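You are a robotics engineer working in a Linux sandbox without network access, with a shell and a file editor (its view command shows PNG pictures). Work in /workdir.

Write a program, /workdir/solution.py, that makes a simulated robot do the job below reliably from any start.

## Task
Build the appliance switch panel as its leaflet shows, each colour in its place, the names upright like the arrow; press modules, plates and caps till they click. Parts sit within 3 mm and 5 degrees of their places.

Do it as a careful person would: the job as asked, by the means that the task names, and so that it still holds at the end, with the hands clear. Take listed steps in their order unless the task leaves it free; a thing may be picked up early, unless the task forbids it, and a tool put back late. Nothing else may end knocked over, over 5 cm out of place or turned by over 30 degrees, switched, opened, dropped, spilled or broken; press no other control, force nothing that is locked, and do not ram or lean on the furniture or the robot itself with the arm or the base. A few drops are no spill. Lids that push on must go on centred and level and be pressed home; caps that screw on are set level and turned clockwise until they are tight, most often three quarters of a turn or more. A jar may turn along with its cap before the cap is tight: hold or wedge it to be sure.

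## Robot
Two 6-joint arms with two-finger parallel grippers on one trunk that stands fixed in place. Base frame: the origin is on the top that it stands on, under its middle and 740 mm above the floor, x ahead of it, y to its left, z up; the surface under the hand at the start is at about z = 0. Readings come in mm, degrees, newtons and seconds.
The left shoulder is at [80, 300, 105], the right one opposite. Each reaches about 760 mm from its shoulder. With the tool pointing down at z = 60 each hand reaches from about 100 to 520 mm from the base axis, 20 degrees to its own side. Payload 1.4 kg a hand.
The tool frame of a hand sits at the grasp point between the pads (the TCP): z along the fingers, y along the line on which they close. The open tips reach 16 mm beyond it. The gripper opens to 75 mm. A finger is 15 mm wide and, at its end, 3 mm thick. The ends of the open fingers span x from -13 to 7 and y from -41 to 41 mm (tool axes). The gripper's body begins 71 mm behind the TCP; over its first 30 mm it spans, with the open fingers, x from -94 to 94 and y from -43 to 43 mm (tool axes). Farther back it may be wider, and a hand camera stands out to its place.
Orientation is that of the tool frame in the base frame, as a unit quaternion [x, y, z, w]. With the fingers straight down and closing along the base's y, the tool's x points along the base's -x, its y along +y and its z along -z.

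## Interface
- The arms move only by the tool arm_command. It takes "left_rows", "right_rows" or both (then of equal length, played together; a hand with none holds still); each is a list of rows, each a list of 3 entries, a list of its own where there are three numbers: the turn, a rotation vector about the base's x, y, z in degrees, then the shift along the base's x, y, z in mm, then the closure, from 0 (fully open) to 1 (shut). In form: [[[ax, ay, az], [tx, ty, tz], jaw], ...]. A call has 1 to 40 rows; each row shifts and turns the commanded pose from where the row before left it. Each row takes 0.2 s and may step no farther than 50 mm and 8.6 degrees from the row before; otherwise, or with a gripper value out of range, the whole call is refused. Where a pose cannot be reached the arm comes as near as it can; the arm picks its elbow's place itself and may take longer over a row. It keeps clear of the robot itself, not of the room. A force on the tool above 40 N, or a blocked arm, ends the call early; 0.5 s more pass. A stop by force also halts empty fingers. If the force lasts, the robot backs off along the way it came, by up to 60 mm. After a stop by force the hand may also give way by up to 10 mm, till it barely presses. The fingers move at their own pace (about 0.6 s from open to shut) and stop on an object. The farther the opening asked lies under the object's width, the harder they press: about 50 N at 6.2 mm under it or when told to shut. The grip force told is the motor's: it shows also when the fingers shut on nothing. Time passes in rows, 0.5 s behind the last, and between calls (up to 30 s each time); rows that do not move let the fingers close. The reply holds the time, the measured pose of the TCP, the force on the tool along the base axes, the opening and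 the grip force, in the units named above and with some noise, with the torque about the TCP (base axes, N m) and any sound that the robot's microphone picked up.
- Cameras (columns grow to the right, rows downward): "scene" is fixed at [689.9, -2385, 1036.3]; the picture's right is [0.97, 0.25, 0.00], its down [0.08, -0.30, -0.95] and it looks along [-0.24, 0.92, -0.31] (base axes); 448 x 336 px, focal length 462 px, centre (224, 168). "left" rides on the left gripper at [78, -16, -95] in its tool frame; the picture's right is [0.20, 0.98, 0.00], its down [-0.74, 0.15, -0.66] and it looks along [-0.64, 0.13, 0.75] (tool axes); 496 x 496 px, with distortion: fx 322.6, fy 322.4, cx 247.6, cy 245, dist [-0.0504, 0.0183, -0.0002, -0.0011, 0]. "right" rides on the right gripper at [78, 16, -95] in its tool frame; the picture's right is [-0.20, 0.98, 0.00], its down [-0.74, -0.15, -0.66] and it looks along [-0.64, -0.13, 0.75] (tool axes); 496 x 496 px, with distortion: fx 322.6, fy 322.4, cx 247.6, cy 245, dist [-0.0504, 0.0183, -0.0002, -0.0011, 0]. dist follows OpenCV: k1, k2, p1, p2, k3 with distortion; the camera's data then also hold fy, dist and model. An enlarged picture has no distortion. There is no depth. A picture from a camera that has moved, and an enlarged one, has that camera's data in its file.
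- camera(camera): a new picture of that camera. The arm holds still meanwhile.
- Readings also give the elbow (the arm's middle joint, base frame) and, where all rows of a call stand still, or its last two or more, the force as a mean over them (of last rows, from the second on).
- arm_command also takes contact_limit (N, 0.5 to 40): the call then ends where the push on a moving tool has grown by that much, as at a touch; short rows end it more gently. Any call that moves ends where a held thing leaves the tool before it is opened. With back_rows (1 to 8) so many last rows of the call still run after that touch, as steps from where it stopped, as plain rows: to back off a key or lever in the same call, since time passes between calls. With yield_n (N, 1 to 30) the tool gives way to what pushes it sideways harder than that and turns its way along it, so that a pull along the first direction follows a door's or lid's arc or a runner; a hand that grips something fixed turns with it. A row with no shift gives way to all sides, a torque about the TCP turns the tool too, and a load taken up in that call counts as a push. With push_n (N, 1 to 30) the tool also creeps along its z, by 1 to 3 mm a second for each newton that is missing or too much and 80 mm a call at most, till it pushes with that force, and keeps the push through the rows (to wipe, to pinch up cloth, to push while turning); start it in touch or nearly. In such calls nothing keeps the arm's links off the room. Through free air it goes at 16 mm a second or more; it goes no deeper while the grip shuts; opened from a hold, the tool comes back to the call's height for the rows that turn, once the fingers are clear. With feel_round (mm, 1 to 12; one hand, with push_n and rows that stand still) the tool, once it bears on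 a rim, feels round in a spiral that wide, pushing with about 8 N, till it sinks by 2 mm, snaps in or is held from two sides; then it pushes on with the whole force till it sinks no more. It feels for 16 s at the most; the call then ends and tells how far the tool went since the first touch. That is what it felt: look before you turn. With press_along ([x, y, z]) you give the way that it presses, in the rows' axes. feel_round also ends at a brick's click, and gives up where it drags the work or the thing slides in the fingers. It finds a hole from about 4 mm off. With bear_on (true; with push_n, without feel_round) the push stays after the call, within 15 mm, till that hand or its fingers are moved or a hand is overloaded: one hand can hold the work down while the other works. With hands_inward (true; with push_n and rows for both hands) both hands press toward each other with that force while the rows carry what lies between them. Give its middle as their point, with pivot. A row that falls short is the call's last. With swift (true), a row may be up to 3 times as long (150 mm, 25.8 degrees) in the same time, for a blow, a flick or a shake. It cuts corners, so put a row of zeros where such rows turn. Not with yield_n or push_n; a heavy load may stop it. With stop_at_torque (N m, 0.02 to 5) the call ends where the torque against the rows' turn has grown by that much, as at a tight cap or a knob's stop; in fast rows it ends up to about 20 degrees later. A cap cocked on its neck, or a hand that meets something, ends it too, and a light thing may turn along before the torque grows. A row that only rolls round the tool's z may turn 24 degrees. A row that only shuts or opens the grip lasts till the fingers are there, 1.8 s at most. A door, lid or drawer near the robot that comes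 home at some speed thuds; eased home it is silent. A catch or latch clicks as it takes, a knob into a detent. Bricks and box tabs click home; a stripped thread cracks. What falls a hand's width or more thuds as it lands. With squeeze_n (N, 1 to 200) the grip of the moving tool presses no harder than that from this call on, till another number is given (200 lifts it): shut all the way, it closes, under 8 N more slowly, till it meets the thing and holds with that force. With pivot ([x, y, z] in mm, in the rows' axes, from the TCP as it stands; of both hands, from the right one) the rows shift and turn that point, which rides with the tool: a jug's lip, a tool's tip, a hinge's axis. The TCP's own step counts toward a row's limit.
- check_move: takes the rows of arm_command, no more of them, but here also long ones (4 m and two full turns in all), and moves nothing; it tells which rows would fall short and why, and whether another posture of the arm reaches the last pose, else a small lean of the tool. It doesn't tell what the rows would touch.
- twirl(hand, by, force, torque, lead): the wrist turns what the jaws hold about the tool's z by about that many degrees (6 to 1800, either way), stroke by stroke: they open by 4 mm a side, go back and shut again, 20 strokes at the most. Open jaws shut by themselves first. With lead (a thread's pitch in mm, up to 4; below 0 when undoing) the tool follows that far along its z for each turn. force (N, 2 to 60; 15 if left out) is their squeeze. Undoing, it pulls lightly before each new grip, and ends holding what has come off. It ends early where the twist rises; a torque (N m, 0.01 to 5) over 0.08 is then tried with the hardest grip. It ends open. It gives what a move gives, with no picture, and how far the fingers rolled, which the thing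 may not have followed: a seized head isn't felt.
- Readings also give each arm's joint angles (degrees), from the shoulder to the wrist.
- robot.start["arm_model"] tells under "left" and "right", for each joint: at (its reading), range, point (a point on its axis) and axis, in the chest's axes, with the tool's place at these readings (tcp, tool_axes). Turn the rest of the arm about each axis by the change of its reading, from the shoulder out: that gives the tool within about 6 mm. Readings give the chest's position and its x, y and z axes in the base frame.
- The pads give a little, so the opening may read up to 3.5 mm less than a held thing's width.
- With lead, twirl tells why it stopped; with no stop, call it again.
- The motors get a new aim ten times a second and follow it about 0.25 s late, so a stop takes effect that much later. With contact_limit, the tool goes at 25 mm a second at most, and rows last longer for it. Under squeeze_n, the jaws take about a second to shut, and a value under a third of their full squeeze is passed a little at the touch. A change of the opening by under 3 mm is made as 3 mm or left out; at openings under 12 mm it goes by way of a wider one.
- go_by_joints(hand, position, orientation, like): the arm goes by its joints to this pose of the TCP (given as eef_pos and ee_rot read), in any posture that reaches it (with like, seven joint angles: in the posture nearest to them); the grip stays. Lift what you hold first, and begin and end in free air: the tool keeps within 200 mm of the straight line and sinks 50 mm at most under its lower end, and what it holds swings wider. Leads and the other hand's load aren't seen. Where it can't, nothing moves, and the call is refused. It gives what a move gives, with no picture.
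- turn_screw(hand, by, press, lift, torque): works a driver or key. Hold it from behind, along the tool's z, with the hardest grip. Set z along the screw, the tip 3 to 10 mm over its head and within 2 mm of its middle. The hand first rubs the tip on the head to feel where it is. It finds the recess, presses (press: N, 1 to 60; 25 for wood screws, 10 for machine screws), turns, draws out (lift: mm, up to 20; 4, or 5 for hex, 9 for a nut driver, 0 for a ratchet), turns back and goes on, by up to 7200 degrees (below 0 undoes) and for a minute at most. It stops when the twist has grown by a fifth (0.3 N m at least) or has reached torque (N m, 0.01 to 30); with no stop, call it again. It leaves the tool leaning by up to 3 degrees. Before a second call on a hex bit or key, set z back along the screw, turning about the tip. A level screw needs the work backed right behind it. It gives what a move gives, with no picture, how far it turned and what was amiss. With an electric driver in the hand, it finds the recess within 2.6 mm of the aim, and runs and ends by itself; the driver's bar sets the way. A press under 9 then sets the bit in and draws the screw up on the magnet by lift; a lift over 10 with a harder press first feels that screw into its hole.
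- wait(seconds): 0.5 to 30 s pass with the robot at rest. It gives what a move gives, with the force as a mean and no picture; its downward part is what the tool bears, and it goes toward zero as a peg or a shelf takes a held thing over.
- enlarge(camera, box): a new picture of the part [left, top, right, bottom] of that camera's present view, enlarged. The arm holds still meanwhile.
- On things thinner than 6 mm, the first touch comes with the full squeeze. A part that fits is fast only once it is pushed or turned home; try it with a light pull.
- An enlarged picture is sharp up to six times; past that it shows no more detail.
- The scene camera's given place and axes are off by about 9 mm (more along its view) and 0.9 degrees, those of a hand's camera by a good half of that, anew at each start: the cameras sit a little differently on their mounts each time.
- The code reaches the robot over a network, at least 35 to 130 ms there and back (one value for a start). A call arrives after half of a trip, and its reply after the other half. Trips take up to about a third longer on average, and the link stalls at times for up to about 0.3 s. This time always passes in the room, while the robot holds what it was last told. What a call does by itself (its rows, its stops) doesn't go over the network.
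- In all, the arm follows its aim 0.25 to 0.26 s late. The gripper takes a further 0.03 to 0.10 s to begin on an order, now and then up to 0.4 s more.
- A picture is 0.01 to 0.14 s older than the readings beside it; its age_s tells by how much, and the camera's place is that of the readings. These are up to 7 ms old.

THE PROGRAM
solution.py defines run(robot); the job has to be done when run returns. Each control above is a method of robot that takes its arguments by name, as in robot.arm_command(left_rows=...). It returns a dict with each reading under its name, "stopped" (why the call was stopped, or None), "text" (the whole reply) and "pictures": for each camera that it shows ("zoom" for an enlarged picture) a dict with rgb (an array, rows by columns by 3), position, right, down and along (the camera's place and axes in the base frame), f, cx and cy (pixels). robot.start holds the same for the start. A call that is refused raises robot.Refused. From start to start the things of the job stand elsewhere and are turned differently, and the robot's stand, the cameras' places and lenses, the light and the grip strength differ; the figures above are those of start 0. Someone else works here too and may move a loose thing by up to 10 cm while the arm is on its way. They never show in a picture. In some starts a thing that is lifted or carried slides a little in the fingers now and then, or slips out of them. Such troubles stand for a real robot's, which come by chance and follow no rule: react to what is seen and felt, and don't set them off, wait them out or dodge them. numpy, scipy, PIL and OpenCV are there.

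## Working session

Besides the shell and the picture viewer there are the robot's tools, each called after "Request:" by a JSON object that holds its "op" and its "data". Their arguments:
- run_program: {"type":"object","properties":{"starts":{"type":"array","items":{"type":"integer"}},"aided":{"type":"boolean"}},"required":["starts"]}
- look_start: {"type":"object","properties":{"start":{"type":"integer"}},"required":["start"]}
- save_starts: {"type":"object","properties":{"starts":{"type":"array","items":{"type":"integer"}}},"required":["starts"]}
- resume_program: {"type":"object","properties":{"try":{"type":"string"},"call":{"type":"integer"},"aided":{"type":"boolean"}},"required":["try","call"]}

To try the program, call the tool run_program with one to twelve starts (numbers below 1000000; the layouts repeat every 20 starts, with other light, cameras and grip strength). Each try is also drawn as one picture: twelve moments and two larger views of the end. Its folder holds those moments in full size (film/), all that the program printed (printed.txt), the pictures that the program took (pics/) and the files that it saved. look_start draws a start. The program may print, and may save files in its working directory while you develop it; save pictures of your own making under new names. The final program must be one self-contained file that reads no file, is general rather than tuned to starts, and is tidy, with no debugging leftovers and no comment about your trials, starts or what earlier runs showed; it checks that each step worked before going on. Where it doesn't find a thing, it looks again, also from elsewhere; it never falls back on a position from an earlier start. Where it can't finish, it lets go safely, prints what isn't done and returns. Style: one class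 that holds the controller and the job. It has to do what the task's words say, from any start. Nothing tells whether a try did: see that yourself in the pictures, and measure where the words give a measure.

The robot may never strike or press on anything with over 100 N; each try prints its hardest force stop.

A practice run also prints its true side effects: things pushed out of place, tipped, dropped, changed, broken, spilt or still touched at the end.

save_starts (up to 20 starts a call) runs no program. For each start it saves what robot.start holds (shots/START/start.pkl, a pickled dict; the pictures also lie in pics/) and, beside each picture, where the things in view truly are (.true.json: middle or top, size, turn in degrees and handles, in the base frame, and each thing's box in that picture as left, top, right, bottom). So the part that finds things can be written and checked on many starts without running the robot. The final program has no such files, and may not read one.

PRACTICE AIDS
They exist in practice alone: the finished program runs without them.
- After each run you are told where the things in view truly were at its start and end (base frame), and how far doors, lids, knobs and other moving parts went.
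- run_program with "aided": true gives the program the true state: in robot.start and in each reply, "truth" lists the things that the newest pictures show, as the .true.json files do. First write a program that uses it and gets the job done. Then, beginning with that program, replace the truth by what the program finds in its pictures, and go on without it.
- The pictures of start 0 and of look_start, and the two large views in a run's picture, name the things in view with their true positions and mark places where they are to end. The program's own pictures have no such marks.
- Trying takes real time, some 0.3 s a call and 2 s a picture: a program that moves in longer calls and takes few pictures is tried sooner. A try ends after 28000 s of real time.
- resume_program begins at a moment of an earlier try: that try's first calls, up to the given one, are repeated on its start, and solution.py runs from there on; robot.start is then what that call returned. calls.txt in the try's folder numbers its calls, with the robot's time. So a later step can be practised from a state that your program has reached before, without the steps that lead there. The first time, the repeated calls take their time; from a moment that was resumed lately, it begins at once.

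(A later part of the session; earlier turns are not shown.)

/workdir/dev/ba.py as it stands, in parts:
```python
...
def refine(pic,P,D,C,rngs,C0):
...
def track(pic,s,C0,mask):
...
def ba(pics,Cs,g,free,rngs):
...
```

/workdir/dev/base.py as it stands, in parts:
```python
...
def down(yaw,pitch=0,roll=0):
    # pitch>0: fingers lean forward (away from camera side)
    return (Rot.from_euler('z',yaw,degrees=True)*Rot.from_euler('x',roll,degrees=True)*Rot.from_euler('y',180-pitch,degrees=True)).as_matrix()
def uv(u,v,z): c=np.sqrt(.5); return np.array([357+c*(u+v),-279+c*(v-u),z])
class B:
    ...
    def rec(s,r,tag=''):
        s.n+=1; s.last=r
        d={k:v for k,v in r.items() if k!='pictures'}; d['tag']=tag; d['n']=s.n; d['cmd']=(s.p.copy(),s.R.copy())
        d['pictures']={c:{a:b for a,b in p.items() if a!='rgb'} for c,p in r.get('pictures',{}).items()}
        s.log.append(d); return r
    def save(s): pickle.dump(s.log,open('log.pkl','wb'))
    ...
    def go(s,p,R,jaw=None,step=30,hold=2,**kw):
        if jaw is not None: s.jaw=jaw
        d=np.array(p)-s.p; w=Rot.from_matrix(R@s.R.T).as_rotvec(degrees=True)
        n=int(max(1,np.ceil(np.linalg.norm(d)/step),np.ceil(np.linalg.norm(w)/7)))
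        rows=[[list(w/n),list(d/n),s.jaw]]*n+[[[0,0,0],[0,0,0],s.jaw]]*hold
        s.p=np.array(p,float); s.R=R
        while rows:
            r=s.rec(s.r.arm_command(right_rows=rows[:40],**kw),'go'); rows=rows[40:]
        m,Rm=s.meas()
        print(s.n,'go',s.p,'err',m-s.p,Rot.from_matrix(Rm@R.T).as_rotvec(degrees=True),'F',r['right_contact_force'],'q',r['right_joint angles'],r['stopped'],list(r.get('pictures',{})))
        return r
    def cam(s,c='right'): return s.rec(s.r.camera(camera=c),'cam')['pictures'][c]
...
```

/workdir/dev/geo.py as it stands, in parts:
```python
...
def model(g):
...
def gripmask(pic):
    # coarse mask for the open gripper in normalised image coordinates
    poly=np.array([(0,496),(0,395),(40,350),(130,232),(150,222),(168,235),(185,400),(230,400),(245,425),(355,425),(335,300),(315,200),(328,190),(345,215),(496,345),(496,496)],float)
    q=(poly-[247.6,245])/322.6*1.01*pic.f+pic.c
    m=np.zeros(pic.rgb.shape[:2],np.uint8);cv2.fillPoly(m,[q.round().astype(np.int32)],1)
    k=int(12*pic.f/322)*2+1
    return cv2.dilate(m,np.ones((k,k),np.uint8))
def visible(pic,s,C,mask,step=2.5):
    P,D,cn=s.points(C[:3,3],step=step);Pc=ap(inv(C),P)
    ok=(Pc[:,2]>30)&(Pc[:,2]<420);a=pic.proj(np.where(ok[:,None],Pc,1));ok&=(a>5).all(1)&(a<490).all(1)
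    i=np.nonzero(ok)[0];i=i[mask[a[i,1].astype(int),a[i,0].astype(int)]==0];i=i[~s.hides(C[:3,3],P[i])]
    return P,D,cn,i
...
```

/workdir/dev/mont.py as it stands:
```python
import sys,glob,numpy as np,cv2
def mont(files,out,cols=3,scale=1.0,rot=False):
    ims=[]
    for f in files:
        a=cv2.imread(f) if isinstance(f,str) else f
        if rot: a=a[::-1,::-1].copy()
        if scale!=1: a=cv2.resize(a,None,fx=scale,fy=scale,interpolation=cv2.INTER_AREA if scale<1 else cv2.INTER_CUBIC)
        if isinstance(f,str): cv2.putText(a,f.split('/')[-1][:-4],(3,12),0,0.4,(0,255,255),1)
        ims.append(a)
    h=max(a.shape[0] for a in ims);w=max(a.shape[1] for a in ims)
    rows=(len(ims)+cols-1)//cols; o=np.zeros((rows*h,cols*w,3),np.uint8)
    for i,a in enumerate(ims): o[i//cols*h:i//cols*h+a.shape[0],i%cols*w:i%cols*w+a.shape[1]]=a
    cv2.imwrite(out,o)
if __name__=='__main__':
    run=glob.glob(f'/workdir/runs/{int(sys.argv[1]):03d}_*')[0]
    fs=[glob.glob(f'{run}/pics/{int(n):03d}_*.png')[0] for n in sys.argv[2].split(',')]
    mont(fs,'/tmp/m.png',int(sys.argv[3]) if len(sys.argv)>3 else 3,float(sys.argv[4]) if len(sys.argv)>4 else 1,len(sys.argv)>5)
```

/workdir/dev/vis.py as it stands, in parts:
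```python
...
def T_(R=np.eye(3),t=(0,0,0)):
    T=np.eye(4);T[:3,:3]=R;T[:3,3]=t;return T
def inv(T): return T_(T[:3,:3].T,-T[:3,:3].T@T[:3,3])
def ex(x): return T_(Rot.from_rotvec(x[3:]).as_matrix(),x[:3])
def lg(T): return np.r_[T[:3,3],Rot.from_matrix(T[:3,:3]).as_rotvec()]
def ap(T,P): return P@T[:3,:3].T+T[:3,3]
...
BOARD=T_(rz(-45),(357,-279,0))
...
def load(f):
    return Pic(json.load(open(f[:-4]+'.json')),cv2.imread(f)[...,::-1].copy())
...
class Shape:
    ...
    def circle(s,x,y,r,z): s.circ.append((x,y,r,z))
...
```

View /tmp/m.png

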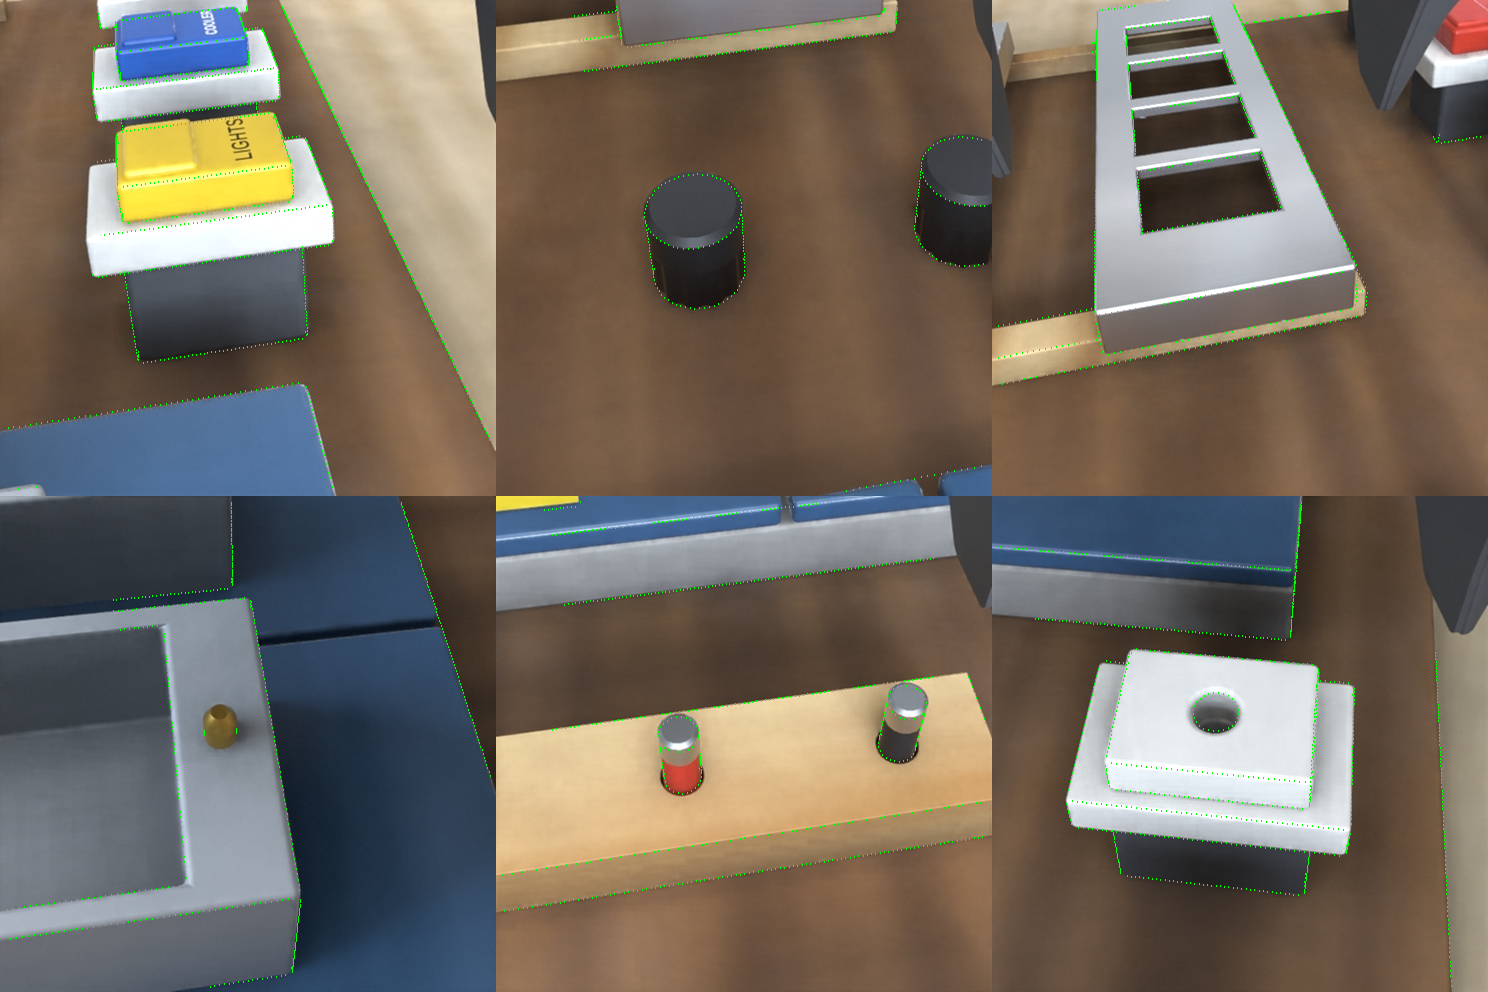

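```bash
cd /workdir
cd dev; cat > k2.py <<'EOF'
import pickle,glob
from vis import *
from scipy.optimize import least_squares
def fk(q,M,frames=False):
    T=T_(t=(0,0,105.));ax=[]
    for k,i in enumerate((0,1,3,4,5,6)):
        a=np.array(M['axis'][i]);a=a/np.linalg.norm(a);p=np.array(M['point'][i]);ax.append((ap(T,p),T[:3,:3]@a))
        R=Rot.from_rotvec(a*np.radians(q[k]-M['at'][i])).as_matrix();T=T@T_(R,p-R@p)
    U,_,V=np.linalg.svd(np.array(M['tool_axes']).T);T=T@T_(U@V,M['tcp'])
    return (T,ax) if frames else T
def jacob(q,M):
    T,ax=fk(q,M,True);return T,np.array([np.r_[np.cross(a,T[:3,3]-p),a] for p,a in ax]).T
def ik(T,q,M):
    q=np.array(q,float)
    for k in range(8):
        F,J=jacob(q,M);q+=np.degrees(np.linalg.solve(J,np.r_[T[:3,3]-F[:3,3],Rot.from_matrix(T[:3,:3]@F[:3,:3].T).as_rotvec()]))
    return q
def tcp(d): return T_(Rot.from_quat(d['right_ee_rot']).as_matrix(),d['right_eef_pos'])
def qs(d): return np.array(d['right_joint angles'])[[0,1,3,4,5,6]]
if __name__=='__main__':
  fs,Cs,g=pickle.load(open('/tmp/ba.pkl','rb'))
  for run,st in (('004_start14',14),('005_start5',5)):
    M=pickle.load(open(f'../shots/{st}/start.pkl','rb'))['arm_model']['right'];log=pickle.load(open(f'../runs/{run}/log.pkl','rb'))
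    D=[]
    for f,C in zip(fs,Cs):
        if run in f and 'right' in f:
            p=load(f);d=[d for d in log if d['tag']=='cam' and np.allclose(d['pictures']['right']['position'],p.read[:3,3])][0]
            D.append((d,p.read,BOARD@C))
    X=[inv(tcp(d))@r for d,r,c in D];X=T_(Rot.from_matrix([x[:3,:3] for x in X]).mean().as_matrix(),np.mean([x[:3,3] for x in X],0));print(X.round(4).tolist())
    Q=[]
    for d,r,c in D:
        q=ik(r@inv(X),qs(d),M);qc=ik(T_(d['cmd'][1],d['cmd'][0]),q,M);qt=ik(c@inv(X),q,M);Q.append(q)
        T,J=jacob(q,M);tau=J.T@np.r_[np.array(d['right_contact_force'])/1000,d['right_wrist_torque']]
        if st==5:print(q.round(0),'q-qread',(q-qs(d)).round(1),'cmd-q',qc-q,'tau',tau)
    def res(x,mode):
        o=[]
        for q,(d,r,c) in zip(Q,D):
            T,ax=fk(q,M,True);dq=x[:6].copy()
            if mode:
                lev=lambda k,P:np.cross(P-ax[k][0],[0,0,-1])@ax[k][1]/300
                for k in range(1,5): dq[k]+=x[14+k]*lev(k,ax[5][0]+(T[:3,3]-ax[5][0])*.0+T[:3,2]*30)
            e=lg(inv(fk(q+dq,M))@T_(t=x[12:15])@c@inv(X@ex(x[6:12]*[1,1,1,.01745,.01745,.01745])));o.append(e*[1,1,1,115,115,115])
        return np.array(o)
    for mode in (0,1):
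        r=least_squares(lambda x:np.r_[res(x,mode).ravel(),x*np.r_[[.2]*6,[.2]*3,[1]*3,[2]*3,[.3]*4]],np.zeros(19))
        print(r.x,'rms',res(r.x,mode).std(0)/[1,1,1,2,2,2])
    print(res(r.x,1)[:12]/[1,1,1,2,2,2])
EOF
python3 k2.py
```

```text
Traceback (most recent call last):
  File "/workdir/dev/k2.py", line 29, in <module>
    X=[inv(tcp(d))@r for d,r,c in D];X=T_(Rot.from_matrix([x[:3,:3] for x in X]).mean().as_matrix(),np.mean([x[:3,3] for x in X],0));print(X.round(4).tolist())
           ~~~^^^
  File "/workdir/dev/k2.py", line 18, in tcp
    def tcp(d): return T_(Rot.from_quat(d['right_ee_rot']).as_matrix(),d['right_eef_pos'])
                                        ~^^^^^^^^^^^^^^^^
KeyError: 'right_ee_rot'
```

```bash
cd /workdir/dev; python3 - <<'EOF'
s=open('k2.py').read()
s=s.replace("            D.append((d,","            d=log[d['n']-2];D.append((d,")
open('k2.py','w').write(s)
import pickle
l=pickle.load(open('../runs/005_start5/log.pkl','rb'));print({k:v for k,v in l[2].items() if k!='pictures'}); print(l[1].keys())
EOF
python3 k2.py
```

```text
{'stopped': None, 'text': 'taken', 'taken': '', 'tag': 'cam', 'n': 3, 'cmd': (array([ 406.49747468, -540.62950904,   75.        ]), array([[-0.64085638, -0.70710678,  0.29883624],
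       [-0.64085638,  0.70710678,  0.29883624],
       [-0.42261826,  0.        , -0.90630779]]))}
dict_keys(['stopped', 'text', 'clock', 'left_eef_pos', 'left_ee_rot', 'left_contact_force', 'left_mean force', 'left_wrist_torque', 'left_gripper_width', 'left_grasp_force', 'left_joint angles', 'left_elbow', 'right_eef_pos', 'right_ee_rot', 'right_contact_force', 'right_mean force', 'right_wrist_torque', 'right_gripper_width', 'right_grasp_force', 'right_joint angles', 'right_elbow', "right joints allow a turn about the tool's z of", 'chest position', 'chest axes', 'tag', 'n', 'cmd', 'pictures'])
[[-0.2027, -0.7393, -0.6421, 78.064], [0.9792, -0.1528, -0.1332, 16.6999], [0.0004, -0.6558, 0.755, -94.3306], [0.0, 0.0, 0.0, 1.0]]
[ -0.57  -0.74   2.36  -4.06   0.02   1.98   7.63  -1.67 -14.42  -0.86   0.02  -0.75   2.85  -0.02   0.09   0.     0.     0.     0.  ] rms [0.96 2.3  1.54 0.56 0.24 0.15]
[ -0.41  -1.01   2.65  -3.36   0.23   2.14   7.37  -4.58 -11.77  -0.77   0.18  -0.59   2.63   0.33  -0.01   0.18  -1.3    5.09  -1.61] rms [0.87 2.23 1.41 0.64 0.19 0.17]
[[ 1.24 -2.3  -2.37 -0.02  0.14  0.05]
 [ 0.2  -0.06 -0.84  0.07 -0.11  0.15]
 [ 0.3   1.06 -0.41  0.21 -0.13  0.05]
 [-0.13  2.25  1.73  0.45 -0.08 -0.23]
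 [ 1.66  3.08  2.83  0.77 -0.18 -0.21]
 [ 0.36  2.26  0.76  0.68 -0.09 -0.01]
 [-0.42  0.94 -0.96  0.43  0.28 -0.07]
 [-0.13 -0.51 -1.33  0.15  0.05 -0.16]
 [-1.48  0.23  0.93 -0.06  0.12 -0.16]
 [-1.16 -4.97  0.17 -1.    0.19  0.25]
 [-0.04 -1.68 -0.52 -1.42 -0.44  0.3 ]]
[[-0.2028, -0.7382, -0.6434, 77.6623], [0.9792, -0.1533, -0.1327, 15.7776], [-0.0007, -0.6569, 0.754, -94.2497], [0.0, 0.0, 0.0, 1.0]]
[-39.  32.  74.  72.  66. -83.] q-qread [-0.1  0.1 -0.2  0.1 -0.  -0.1] cmd-q [ 0.49  0.69 -0.31 -0.91 -0.71 -0.65] tau [0.08 0.45 1.47 1.28 0.06 0.29]
[-18.  30.  78.  72.  89. -64.] q-qread [-0.   0.1 -0.1  0.   0.  -0. ] cmd-q [ 0.   -0.53 -0.09  0.4   0.56  0.91] tau [ 0.18  0.42  0.36  0.05 -0.14 -0.06]
[-25.  35.  67.  77.  90.  18.] q-qread [-0.   0.3 -0.3  0.2 -0.   0. ] cmd-q [-0.28  0.17  0.65 -0.12  0.45  0.9 ] tau [ 0.35 -0.32 -0.08  0.15 -0.15 -0.02]
[-19.   6. 110.  43. 100.  23.] q-qread [ 0.1  0.2 -0.1 -0.1  0.   0.1] cmd-q [ 0.37 -1.16  0.89 -0.98  0.69  0.64] tau [-0.17 -0.3  -1.55 -1.1   0.1  -0.02]
[-12.  37.  69.  65.  96.  33.] q-qread [ 0.   0.2 -0.2  0.2 -0.  -0. ] cmd-q [ 0.22  0.91 -0.76  0.45 -0.55  0.63] tau [-0.06  0.97  2.2   1.71  0.1  -0.23]
[-16.  43.  57.  62.  99.  28.] q-qread [-0.   0.2 -0.3  0.2 -0.1  0. ] cmd-q [-0.19  1.05 -0.47 -0.89  0.6  -0.7 ] tau [ 0.58  1.24  2.41  2.02 -0.23 -0.08]
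[-16.  57.  29.  85.  85. -35.] q-qread [-0.  -0.1 -0.  -0.  -0.  -0.1] cmd-q [ 0.24  0.67  0.56 -0.48 -0.39 -0.42] tau [ 0.05  0.97  1.7   1.86 -0.04  0.29]
[-10.  39.  69.  73.  90. -54.] q-qread [-0.1 -0.  -0.1 -0.  -0.  -0.1] cmd-q [ 0.29 -1.39  0.34 -0.38  0.42 -0.7 ] tau [ 0.26 -0.61 -1.98 -1.64 -0.06 -0.21]
[ -4.  17.  91.  72.  91. -49.] q-qread [-0.1  0.  -0.1  0.  -0.  -0.1] cmd-q [ 0.18 -0.88  1.04  0.16 -0.57  0.61] tau [ 0.05 -0.39 -1.48 -1.12  0.17 -0.25]
[-7.  8. 98. 74. 90. 37.] q-qread [-0.   0.2 -0.2  0.  -0.1 -0. ] cmd-q [-0.19 -1.09  0.84  0.21 -0.2   1.03] tau [ 0.3  -0.21 -0.85 -0.6  -0.18  0.05]
[11. 10. 99. 71. 90. 55.] q-qread [-0.   0.2 -0.1 -0.  -0.1 -0.1] cmd-q [ 0.52  0.62  0.03 -0.42  0.18  1.15] tau [ 0.05 -0.2   0.26  0.47  0.   -0.14]
[ 3. 18. 85. 77. 90. 48.] q-qread [-0.   0.1 -0.2  0.1 -0.   0. ] cmd-q [-0.16  0.79 -0.7   0.36  0.03 -0.49] tau [ 0.2   0.78  1.75  1.04  0.04 -0.08]
[ 27.  -1. 116.  65.  90.  72.] q-qread [-0.   0.1 -0.2  0.   0.  -0. ] cmd-q [ 0.61 -1.11  0.69 -0.27  0.49  1.13] tau [-0.29 -0.19 -1.2  -0.86  0.08  0.07]
[ 37.  -3. 120.  63.  90.  -7.] q-qread [-0.1 -0.   0.1 -0.1 -0.  -0.1] cmd-q [ 0.64 -1.02  0.7  -0.22  0.43 -0.43] tau [-0.29 -0.27 -1.24 -0.76  0.19 -0.05]
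[ 37. -18. 130.  68.  90.  -8.] q-qread [-0.1 -0.  -0.   0.1 -0.  -0.1] cmd-q [ 0.58 -0.44  0.72  0.52  0.43 -0.22] tau [-0.09 -0.37 -1.03 -0.44  0.01  0.05]
[ 18. -22. 132.  69.  90.  47.] q-qread [-0.1  0.2 -0.1 -0.1 -0.1 -0. ] cmd-q [-0.54 -0.53  0.65  0.53  0.17  0.63] tau [ 0.11 -0.24 -0.62 -0.26 -0.13 -0.02]
[ 52.   1. 116.  63.  89.   8.] q-qread [-0.  -0.1 -0.  -0.1 -0.  -0.1] cmd-q [ 0.52  0.79 -1.04 -0.12  0.62 -0.55] tau [-0.22  0.24  1.22  0.9   0.07  0.02]
[ 56.  -6. 123.  63.  90. 101.] q-qread [-0.1  0.1 -0.1 -0.1 -0.  -0.1] cmd-q [ 0.17 -0.9   0.64  0.46  0.33  0.69] tau [-0.33 -0.38 -1.41 -0.94  0.05  0.13]
[ 63.   4. 113.  63.  90.  19.] q-qread [-0.1 -0.1  0.   0.   0.1 -0. ] cmd-q [ 0.4   0.83 -0.97  0.06  0.33 -0.65] tau [-0.16  0.53  1.7   1.04  0.14 -0.06]
[ 75.   1. 116.  63.  90. -59.] q-qread [-0.1 -0.2  0.2 -0.1  0.  -0.2] cmd-q [ 0.4  -1.37  0.86 -0.12  0.27 -0.72] tau [-0.28 -0.21 -1.24 -0.88  0.23 -0.11]
[ 72. -26. 133.  72.  90. -63.] q-qread [-0.1 -0.3  0.1 -0.   0.  -0.2] cmd-q [-0.36 -0.32  0.73  0.29  0.26 -0.64] tau [ 0.27 -0.27 -1.02 -0.53 -0.24  0.  ]
[ 64. -20. 116.  84.  90. -27.] q-qread [-0.1 -0.2  0.1 -0.   0.  -0.1] cmd-q [-0.79  0.36 -0.85  0.39  0.2   0.22] tau [ 0.01  0.19  0.98  0.36 -0.09 -0.03]
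[ 28.   1.  97.  81.  90. -33.] q-qread [-0.1 -0.1  0.1 -0.1  0.  -0.1] cmd-q [-0.3   0.53 -0.52 -0.18 -0.21  0.12] tau [ 0.13  0.73  1.6   0.66 -0.14  0.06]
[ 4. 15. 81. 83. 90.  3.] q-qread [-0.1  0.1 -0.1 -0.   0.  -0.1] cmd-q [-0.48  0.59 -0.49  0.14 -0.32  0.32] tau [ 0.22  0.49  1.5   1.   -0.03 -0.05]
[ 0.21 -0.06  0.61 -1.12  0.85 -2.16 -3.37  0.63  2.26  0.15 -0.22  0.11  2.32 -2.71  0.4   0.    0.    0.    0.  ] rms [1.09 0.99 0.96 0.41 0.44 0.28]
[ 0.24 -0.25  1.11 -0.88  0.84 -2.12 -3.34 -0.39  3.49  0.14 -0.21  0.11  2.26 -2.49  0.24  0.12 -0.89  3.73  2.28] rms [1.05 0.98 0.89 0.4  0.45 0.28]
[[ 1.    2.22  0.12  0.03 -0.31  0.54]
 [-0.95  0.75  0.86 -0.1  -0.5  -0.28]
 [ 1.78 -0.08 -0.08 -0.62  0.11 -0.4 ]
 [-0.16 -1.47 -0.22 -0.55  0.03  0.21]
 [-0.87 -1.51 -0.38 -0.41  0.11  0.15]
 [ 0.85  1.01 -0.4  -0.57 -0.21  0.05]
 [ 1.4  -1.14  0.16  0.03 -0.4   0.3 ]
 [ 0.81  0.24  0.8  -0.39 -0.24  0.34]
 [ 0.91 -1.13 -0.    0.04 -0.4   0.01]
 [ 0.84  0.   -1.1  -0.2   0.01 -0.38]
 [ 0.03 -0.49 -1.41 -0.09 -0.09 -0.04]
 [ 0.8   0.69 -0.68  0.07 -0.2  -0.12]]
```

```bash
cd /workdir; cat > dev/kinb.py <<'EOF'
def T_(R=np.eye(3),t=(0,0,0)):
    T=np.eye(4);T[:3,:3]=R;T[:3,3]=t;return T
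def ap(T,P): return P@T[:3,:3].T+T[:3,3]
EOF
sed -n '/^def fk/,/^def qs/p' dev/k2.py >> dev/kinb.py
cat > dev/e3.py <<'EOF'
def run(robot):
    b=B(robot);M=robot.start['arm_model']['right']
    b.go(b.p+[0,0,30],b.R)
    b.go(uv(0,-10,120),down(-20,0)); b.cam()
    q=ik(T_(b.R,b.p),qs(b.last),M)
    for j in range(6):
        for d in [.4]*5+[-.4]*10+[.4]*5:
            q[j]+=d;T=fk(q,M);b.go(T[:3,3],T[:3,:3],hold=1);b.cam()
    for k in range(4): b.rec(robot.wait(seconds=3),'wait');b.cam()
    b.save()
EOF
cat dev/base.py dev/kinb.py dev/e3.py | sed 's/^        print(s.n/        if 0:print(s.n/' > solution.py
```

```text
(no output)
```

Request:
{"op": "run_program", "data": {"starts": [5]}}

```text
start 5: the program crashed; ended at 5 s after 3 calls; force stops 0; side effects: none; picture: runs/006_start5/film.png
truly, at the start (base frame, mm): grid frame middle [219.0, -14.0, 24.0], turned -45.0 degrees; grid frame middle [158.0, -75.0, 24.0], turned -45.0 degrees; front plate middle [622.0, -417.0, 26.0], turned -45.0 degrees; front plate middle [561.0, -478.0, 26.0], turned -45.0 degrees; red switch module middle [495.0, -537.0, 31.0], turned -45.0 degrees; fuse holder middle [184.0, -226.0, 31.0], turned -45.0 degrees; fuse cap middle [457.0, -410.0, 20.0], turned -45.0 degrees; yellow switch module middle [410.0, -453.0, 31.0], turned -45.0 degrees; fuse holder middle [141.0, -184.0, 31.0], turned -45.0 degrees; fuse cap middle [487.0, -380.0, 20.0], turned -45.0 degrees; green switch module middle [537.0, -580.0, 31.0], turned -45.0 degrees; fuse holder middle [99.0, -141.0, 31.0], turned -45.0 degrees; fuse cap middle [518.0, -349.0, 20.0], turned -45.0 degrees; blue switch module middle [453.0, -495.0, 31.0], turned -45.0 degrees; fuse holder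 middle [57.0, -99.0, 31.0], turned -45.0 degrees; tiled switch panel middle [357.0, -279.0, 42.0], turned -45.0 degrees
truly, at the end (base frame, mm): grid frame middle [219.0, -14.0, 24.0], turned -45.0 degrees; grid frame middle [158.0, -75.0, 24.0], turned -45.0 degrees; front plate middle [622.0, -417.0, 26.0], turned -45.0 degrees; front plate middle [561.0, -478.0, 26.0], turned -45.0 degrees; red switch module middle [495.0, -537.0, 31.0], turned -45.0 degrees; fuse holder middle [184.0, -226.0, 31.0], turned -45.0 degrees; fuse cap middle [457.0, -410.0, 20.0], turned -45.0 degrees; yellow switch module middle [410.0, -453.0, 31.0], turned -45.0 degrees; fuse holder middle [141.0, -184.0, 31.0], turned -45.0 degrees; fuse cap middle [487.0, -380.0, 20.0], turned -45.0 degrees; green switch module middle [537.0, -580.0, 31.0], turned -45.0 degrees; fuse holder middle [99.0, -141.0, 31.0], turned -45.0 degrees; fuse cap middle [518.0, -349.0, 20.0], turned -45.0 degrees; blue switch module middle [453.0, -495.0, 31.0], turned -45.0 degrees; fuse holder middle [57.0, -99.0, 31.0], turned -45.0 degrees; fuse cap middle [548.0, -319.0, 20.0], turned -45.0 degrees
Traceback (most recent call last):
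  File "solution.py", line 59, in run
    q=ik(T_(b.R,b.p),qs(b.last),M)
                     ~~^^^^^^^^
  File "solution.py", line 54, in qs
    def qs(d): return np.array(d['right_joint angles'])[[0,1,3,4,5,6]]
                               ~^^^^^^^^^^^^^^^^^^^^^^
KeyError: 'right_joint angles'
```

```bash
cd /workdir; sed -i "s/s.n+=1; s.last=r/s.n+=1; s.last=r if 'right_eef_pos' in r else s.last/" dev/base.py; cat dev/base.py dev/kinb.py dev/e3.py | sed 's/^        print(s.n/        if 0:print(s.n/' > solution.py
```

```text
(no output)
```

Request:
{"op": "run_program", "data": {"starts": [0]}}

```text
start 0: the program ran to its end; ended at 142 s after 251 calls; force stops 0; side effects: none; picture: runs/007_start0/film.png
truly, at the start (base frame, mm): grid frame middle [219.0, -14.0, 24.0], turned -45.0 degrees; grid frame middle [158.0, -75.0, 24.0], turned -45.0 degrees; front plate middle [622.0, -417.0, 26.0], turned -45.0 degrees; front plate middle [561.0, -478.0, 26.0], turned -45.0 degrees; red switch module middle [495.0, -537.0, 31.0], turned -45.0 degrees; fuse holder middle [184.0, -226.0, 31.0], turned -45.0 degrees; yellow switch module middle [410.0, -453.0, 31.0], turned -45.0 degrees; green switch module middle [537.0, -580.0, 31.0], turned -45.0 degrees; blue switch module middle [453.0, -495.0, 31.0], turned -45.0 degrees; tiled switch panel middle [357.0, -279.0, 42.0], turned -45.0 degrees; switch panel leaflet middle [536.0, -90.0, 133.0], turned -48.0 degrees; switch kit board middle [357.0, -279.0, 13.0], turned -45.0 degrees
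truly, at the end (base frame, mm): grid frame middle [219.0, -14.0, 24.0], turned -45.0 degrees; grid frame middle [158.0, -75.0, 24.0], turned -45.0 degrees; front plate middle [622.0, -417.0, 26.0], turned -45.0 degrees; front plate middle [561.0, -478.0, 26.0], turned -45.0 degrees; red switch module middle [495.0, -537.0, 31.0], turned -45.0 degrees; fuse holder middle [184.0, -226.0, 31.0], turned -45.0 degrees; fuse cap middle [457.0, -410.0, 20.0], turned -45.0 degrees; yellow switch module middle [410.0, -453.0, 31.0], turned -45.0 degrees; fuse holder middle [141.0, -184.0, 31.0], turned -45.0 degrees; fuse cap middle [487.0, -380.0, 20.0], turned -45.0 degrees; green switch module middle [537.0, -580.0, 31.0], turned -45.0 degrees; fuse holder middle [99.0, -141.0, 31.0], turned -45.0 degrees; fuse cap middle [518.0, -349.0, 20.0], turned -45.0 degrees; blue switch module middle [453.0, -495.0, 31.0], turned -45.0 degrees; fuse cap middle [548.0, -319.0, 20.0], turned -45.0 degrees; tiled switch panel middle [357.0, -279.0, 42.0], turned -45.0 degrees
```

```bash
cd /workdir/dev; cat > a3.py <<'EOF'
from ba import *
from k2 import *
g=pickle.load(open('/tmp/ba.pkl','rb'))[2];s=model(g)
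run='007_start0';M=pickle.load(open('../shots/0/start.pkl','rb'))['arm_model']['right'];log=pickle.load(open(f'../runs/{run}/log.pkl','rb'))
fs=sorted(glob.glob(f'../runs/{run}/pics/*right.png'))[1:];cams=[d for d in log if d['tag']=='cam']
print(len(fs),len(cams));E=np.eye(4);D=[]
for k,(f,d) in enumerate(zip(fs,cams)):
    p=load(f);m=gripmask(p);C0=inv(BOARD)@p.read@E
    if k==0:C,sc=track(p,s,C0,m)
    else:
        P,Dd,cn,i=visible(p,s,C0,m,2.5);C,sc=refine(p,P[i],Dd[i],C0,[8,6,4,3,3,2],C0)
    E=inv(p.read)@BOARD@C;D.append((log[d['n']-2],p.read,BOARD@C,sc))
pickle.dump(D,open('/tmp/a3.pkl','wb'))
EOF
python3 a3.py; cat > a3b.py <<'EOF'
from k2 import *
D=pickle.load(open('/tmp/a3.pkl','rb'));M=pickle.load(open('../shots/0/start.pkl','rb'))['arm_model']['right']
X=[inv(tcp(d))@r for d,r,c,_ in D];X=T_(Rot.from_matrix([x[:3,:3] for x in X]).mean().as_matrix(),np.mean([x[:3,3] for x in X],0))
Q=np.array([ik(r@inv(X),qs(d),M) for d,r,c,_ in D]);QC=np.array([ik(T_(d['cmd'][1],d['cmd'][0]),qs(d),M) for d,r,c,_ in D]);QT=np.array([ik(c@inv(X),qs(d),M) for d,r,c,_ in D])
print(min(d[3] for d in D))
W,H=1500,170;im=np.full((H*6,W,3),255,np.uint8)
for j in range(6):
    cv2.line(im,(0,H*j+85),(W,H*j+85),(200,200,200));cv2.line(im,(0,H*j),(W,H*j),(0,0,0))
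    for A,c,o in ((QC,(0,0,0),QC),(Q,(255,0,0),QC),(QT,(0,0,255),None)):
        y=A[:,j]-(QC[0,j] if o is not None else QT[0,j]-Q[0,j]+QC[0,j])
        pts=np.c_[np.arange(len(y))*11.8+10,H*j+85-y*38].astype(np.int32);cv2.polylines(im,[pts],False,c,1,cv2.LINE_AA)
        for p in pts:cv2.circle(im,tuple(p),2,c,-1)
cv2.imwrite('/tmp/m.png',im)
EOF
python3 a3b.py
```

```text
125 125
0.8056413330210735
```

View /tmp/m.png

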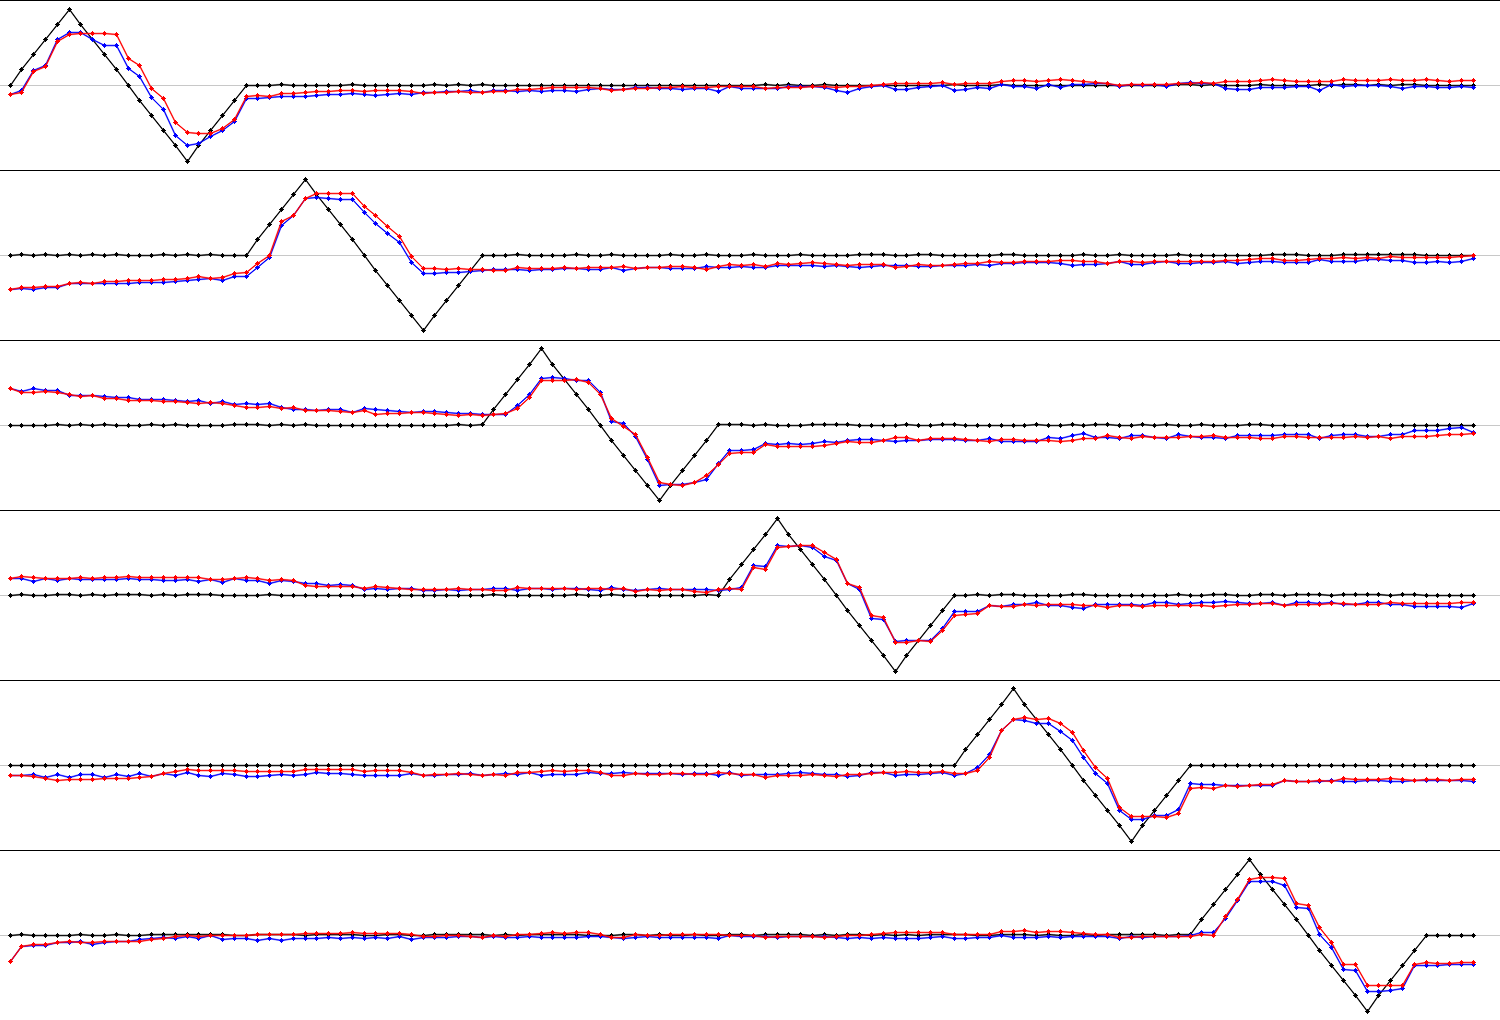

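```bash
cd /workdir
cat > dev/e4.py <<'EOF'
def qest(d,M):
    q=qs(d).astype(float);T=tcp(d)
    F,J=jacob(q,M);e=np.r_[T[:3,3]-F[:3,3],Rot.from_matrix(T[:3,:3]@F[:3,:3].T).as_rotvec()]
    w=np.r_[[1/.1]*3,[1/.0012]*3];A=np.vstack([J*w[:,None],np.eye(6)/.0012])
    return q+np.degrees(np.linalg.lstsq(A,np.r_[e*w,np.zeros(6)],rcond=None)[0])
def run(robot):
    b=B(robot);M=robot.start['arm_model']['right']
    b.go(b.p+[0,0,30],b.R)
    b.go(uv(0,-10,120),down(-20,0))
    def play(Q):
        rows=[]
        for q in Q:
            T=fk(q,M);rows.append([list(Rot.from_matrix(T[:3,:3]@b.R.T).as_rotvec(degrees=True)),list(T[:3,3]-b.p),0]);b.p=T[:3,3];b.R=T[:3,:3]
        b.rec(robot.arm_command(right_rows=rows),'play');return qest(b.last,M)
    q=qest(b.last,M);q=play([q,q]);q=play([q,q])
    for j in range(6):
      for n in (1,2):
        o=[]
        for a in (.7,.85,1,1.15,1.3,1.5,1.8,2.2):
            for sg in (1,1,-1,-1):
                d=np.zeros(6);d[j]=a*sg;q1=play([q+d]*n+[q,q]);o.append(q1-q);q=q1
        o=np.array(o);print('J',j,n,' | '.join(' '.join(f'{v:.2f}' for v in r) for r in o[:,j].reshape(-1,4)),'cross',np.abs(np.delete(o,j,1)).max(0))
    b.save()
EOF
cat dev/base.py dev/kinb.py dev/e4.py | sed 's/^        print(s.n/        if 0:print(s.n/' > solution.py
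```

```text
(no output)
```

Request:
{"op": "run_program", "data": {"starts": [2]}}

```text
start 2: the program ran to its end; ended at 493 s after 388 calls; force stops 0; side effects: none; picture: runs/008_start2/film.png
truly, at the start (base frame, mm): grid frame middle [219.0, -14.0, 24.0], turned -45.0 degrees; front plate middle [622.0, -417.0, 26.0], turned -45.0 degrees; front plate middle [561.0, -478.0, 26.0], turned -45.0 degrees; red switch module middle [495.0, -537.0, 31.0], turned -45.0 degrees; yellow switch module middle [410.0, -453.0, 31.0], turned -45.0 degrees; fuse holder middle [141.0, -184.0, 31.0], turned -45.0 degrees; green switch module middle [537.0, -580.0, 31.0], turned -45.0 degrees; blue switch module middle [453.0, -495.0, 31.0], turned -45.0 degrees; switch panel leaflet middle [523.0, -68.0, 133.0], turned -46.0 degrees; tiled switch panel middle [357.0, -279.0, 42.0], turned -45.0 degrees; switch kit board middle [357.0, -279.0, 13.0], turned -45.0 degrees
truly, at the end (base frame, mm): grid frame middle [219.0, -14.0, 24.0], turned -45.0 degrees; grid frame middle [158.0, -75.0, 24.0], turned -45.0 degrees; front plate middle [622.0, -417.0, 26.0], turned -45.0 degrees; front plate middle [561.0, -478.0, 26.0], turned -45.0 degrees; red switch module middle [495.0, -537.0, 31.0], turned -45.0 degrees; fuse holder middle [184.0, -226.0, 31.0], turned -45.0 degrees; fuse cap middle [457.0, -410.0, 20.0], turned -45.0 degrees; yellow switch module middle [410.0, -453.0, 31.0], turned -45.0 degrees; fuse holder middle [141.0, -184.0, 31.0], turned -45.0 degrees; green switch module middle [537.0, -580.0, 31.0], turned -45.0 degrees; fuse cap middle [518.0, -349.0, 20.0], turned -45.0 degrees; blue switch module middle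 [453.0, -495.0, 31.0], turned -45.0 degrees; fuse holder middle [57.0, -99.0, 31.0], turned -45.0 degrees; tiled switch panel middle [357.0, -279.0, 42.0], turned -45.0 degrees; switch kit board middle [357.0, -279.0, 13.0], turned -45.0 degrees; switch panel leaflet middle [523.0, -68.0, 133.0], turned -46.0 degrees
00 -0.09 -0.19 | 0.16 0.01 -0.32 -0.30 | 0.19 0.18 -0.43 -0.49 | 0.21 0.15 -0.50 -0.56 | 0.25 0.23 -0.63 -0.60 | 0.09 0.05 -0.60 -0.54 | 0.11 0.44 -0.39 -0.42 | 0.06 0.31 -0.31 -0.46 cross [0.04 0.06 0.06 0.03 0.1 ]
J 1 1 0.01 -0.00 -0.02 0.01 | -0.00 -0.00 0.00 -0.00 | 0.01 -0.01 0.00 0.00 | 0.01 0.00 0.00 -0.00 | 0.00 0.02 -0.00 0.00 | 0.06 0.38 0.03 -0.02 | 0.18 0.14 -0.07 -0.10 | 0.35 0.48 -0.10 -0.16 cross [0.13 0.04 0.07 0.04 0.06]
J 1 2 0.01 -0.02 0.02 0.01 | 0.27 0.01 -0.01 0.00 | 0.12 -0.00 -0.02 -0.02 | 0.01 0.02 0.00 -0.04 | 0.10 0.28 -0.02 0.01 | 0.96 0.69 -0.29 -0.29 | 0.53 0.56 -0.10 -0.06 | 1.28 1.28 -0.69 -0.74 cross [0.15 0.08 0.17 0.08 0.04]
J 2 1 0.03 -0.00 0.01 0.00 | 0.20 0.01 -0.01 0.01 | 0.50 0.21 -0.00 -0.08 | 0.06 0.17 -0.06 0.04 | 0.21 -0.00 -0.06 -0.01 | 0.15 0.22 -0.12 -0.04 | 0.53 0.72 0.09 -0.05 | 1.37 1.26 -0.34 -0.10 cross [0.1  0.08 0.11 0.06 0.07]
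J 2 2 0.48 0.47 0.07 0.01 | 0.41 0.54 -0.00 -0.02 | 0.43 0.57 0.04 -0.01 | 0.81 0.93 -0.43 -0.14 | 0.94 1.00 -0.52 -0.64 | 0.95 0.76 -0.16 -0.10 | 0.84 0.15 -0.13 -0.42 | 0.65 0.23 -0.32 -0.13 cross [0.2  0.22 0.2  0.25 0.11]
J 3 1 0.03 -0.00 -0.02 -0.04 | 0.03 -0.04 -0.11 -0.17 | -0.00 0.01 -0.01 0.01 | -0.01 0.04 -0.38 -0.14 | 0.01 0.04 -0.00 -0.03 | 0.04 0.10 -0.11 0.00 | 0.42 0.31 -0.63 -0.04 | 0.73 0.44 -0.74 -0.46 cross [0.1  0.07 0.06 0.1  0.08]
J 3 2 -0.02 0.02 -0.00 -0.02 | 0.00 -0.01 0.01 -0.01 | 0.02 0.09 -0.10 -0.00 | 0.19 -0.00 -0.14 -0.00 | 0.28 0.27 -0.45 -0.10 | 0.34 0.12 -0.29 -0.03 | 0.31 0.33 -0.43 -0.06 | 0.31 0.53 -0.72 -0.05 cross [0.23 0.05 0.05 0.07 0.06]
J 4 1 -0.01 -0.02 -0.08 0.01 | 0.02 0.06 -0.02 -0.07 | 0.06 0.01 -0.06 0.01 | 0.02 0.00 -0.04 0.00 | 0.00 0.01 -0.03 -0.02 | 0.01 0.00 -0.11 -0.17 | 0.22 -0.03 0.02 -0.20 | -0.02 -0.01 -0.47 -0.33 cross [0.11 0.07 0.09 0.06 0.06]
J 4 2 0.00 0.01 -0.09 0.05 | 0.13 0.19 -0.00 0.00 | 0.19 0.04 -0.20 -0.12 | 0.26 0.04 -0.11 -0.16 | 0.21 0.00 -0.17 -0.16 | 0.30 -0.01 -0.25 -0.29 | 0.48 0.11 -0.60 -0.52 | 0.70 0.27 -0.49 -0.47 cross [0.18 0.06 0.06 0.07 0.06]
J 5 1 -0.03 0.02 -0.00 -0.01 | -0.00 0.00 -0.07 -0.10 | 0.00 -0.01 -0.00 -0.00 | 0.09 0.05 -0.05 -0.07 | 0.31 0.20 -0.12 -0.13 | 0.15 0.12 -0.22 -0.11 | 0.49 0.19 -0.60 -0.51 | 0.50 0.34 -0.68 -0.58 cross [0.12 0.05 0.07 0.05 0.11]
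J 5 2 -0.10 0.00 0.00 -0.02 | 0.08 0.06 0.00 -0.01 | 0.29 0.26 -0.21 -0.40 | 0.35 0.36 -0.22 -0.25 | 0.37 0.38 -0.51 -0.23 | 0.69 0.47 -0.77 -0.84 | 0.66 0.77 -0.81 -0.69 | 0.78 0.61 -0.59 -0.70 cross [0.1  0.07 0.07 0.05 0.11]
```

```bash
cd /workdir
python3 - <<'EOF'
import sys;sys.path.insert(0,'dev')
from vis import *
from mont import mont
o=[]
for n in ('075_right','079_right','086_right','087_zoom'):
    p=load(f'runs/005_start5/pics/{n}.png');a=(255*(p.rgb[...,::-1]/255.)**.6).astype(np.uint8)
    if 'right' in n: a=a[180:,:]
    a=cv2.resize(a,None,fx=1.6,fy=1.6,interpolation=cv2.INTER_CUBIC)[-506:] if 'right' in n else a
    o.append(np.ascontiguousarray(a))
mont(o,'/tmp/m.png',2,1)
EOF
```

```text
(no output)
```

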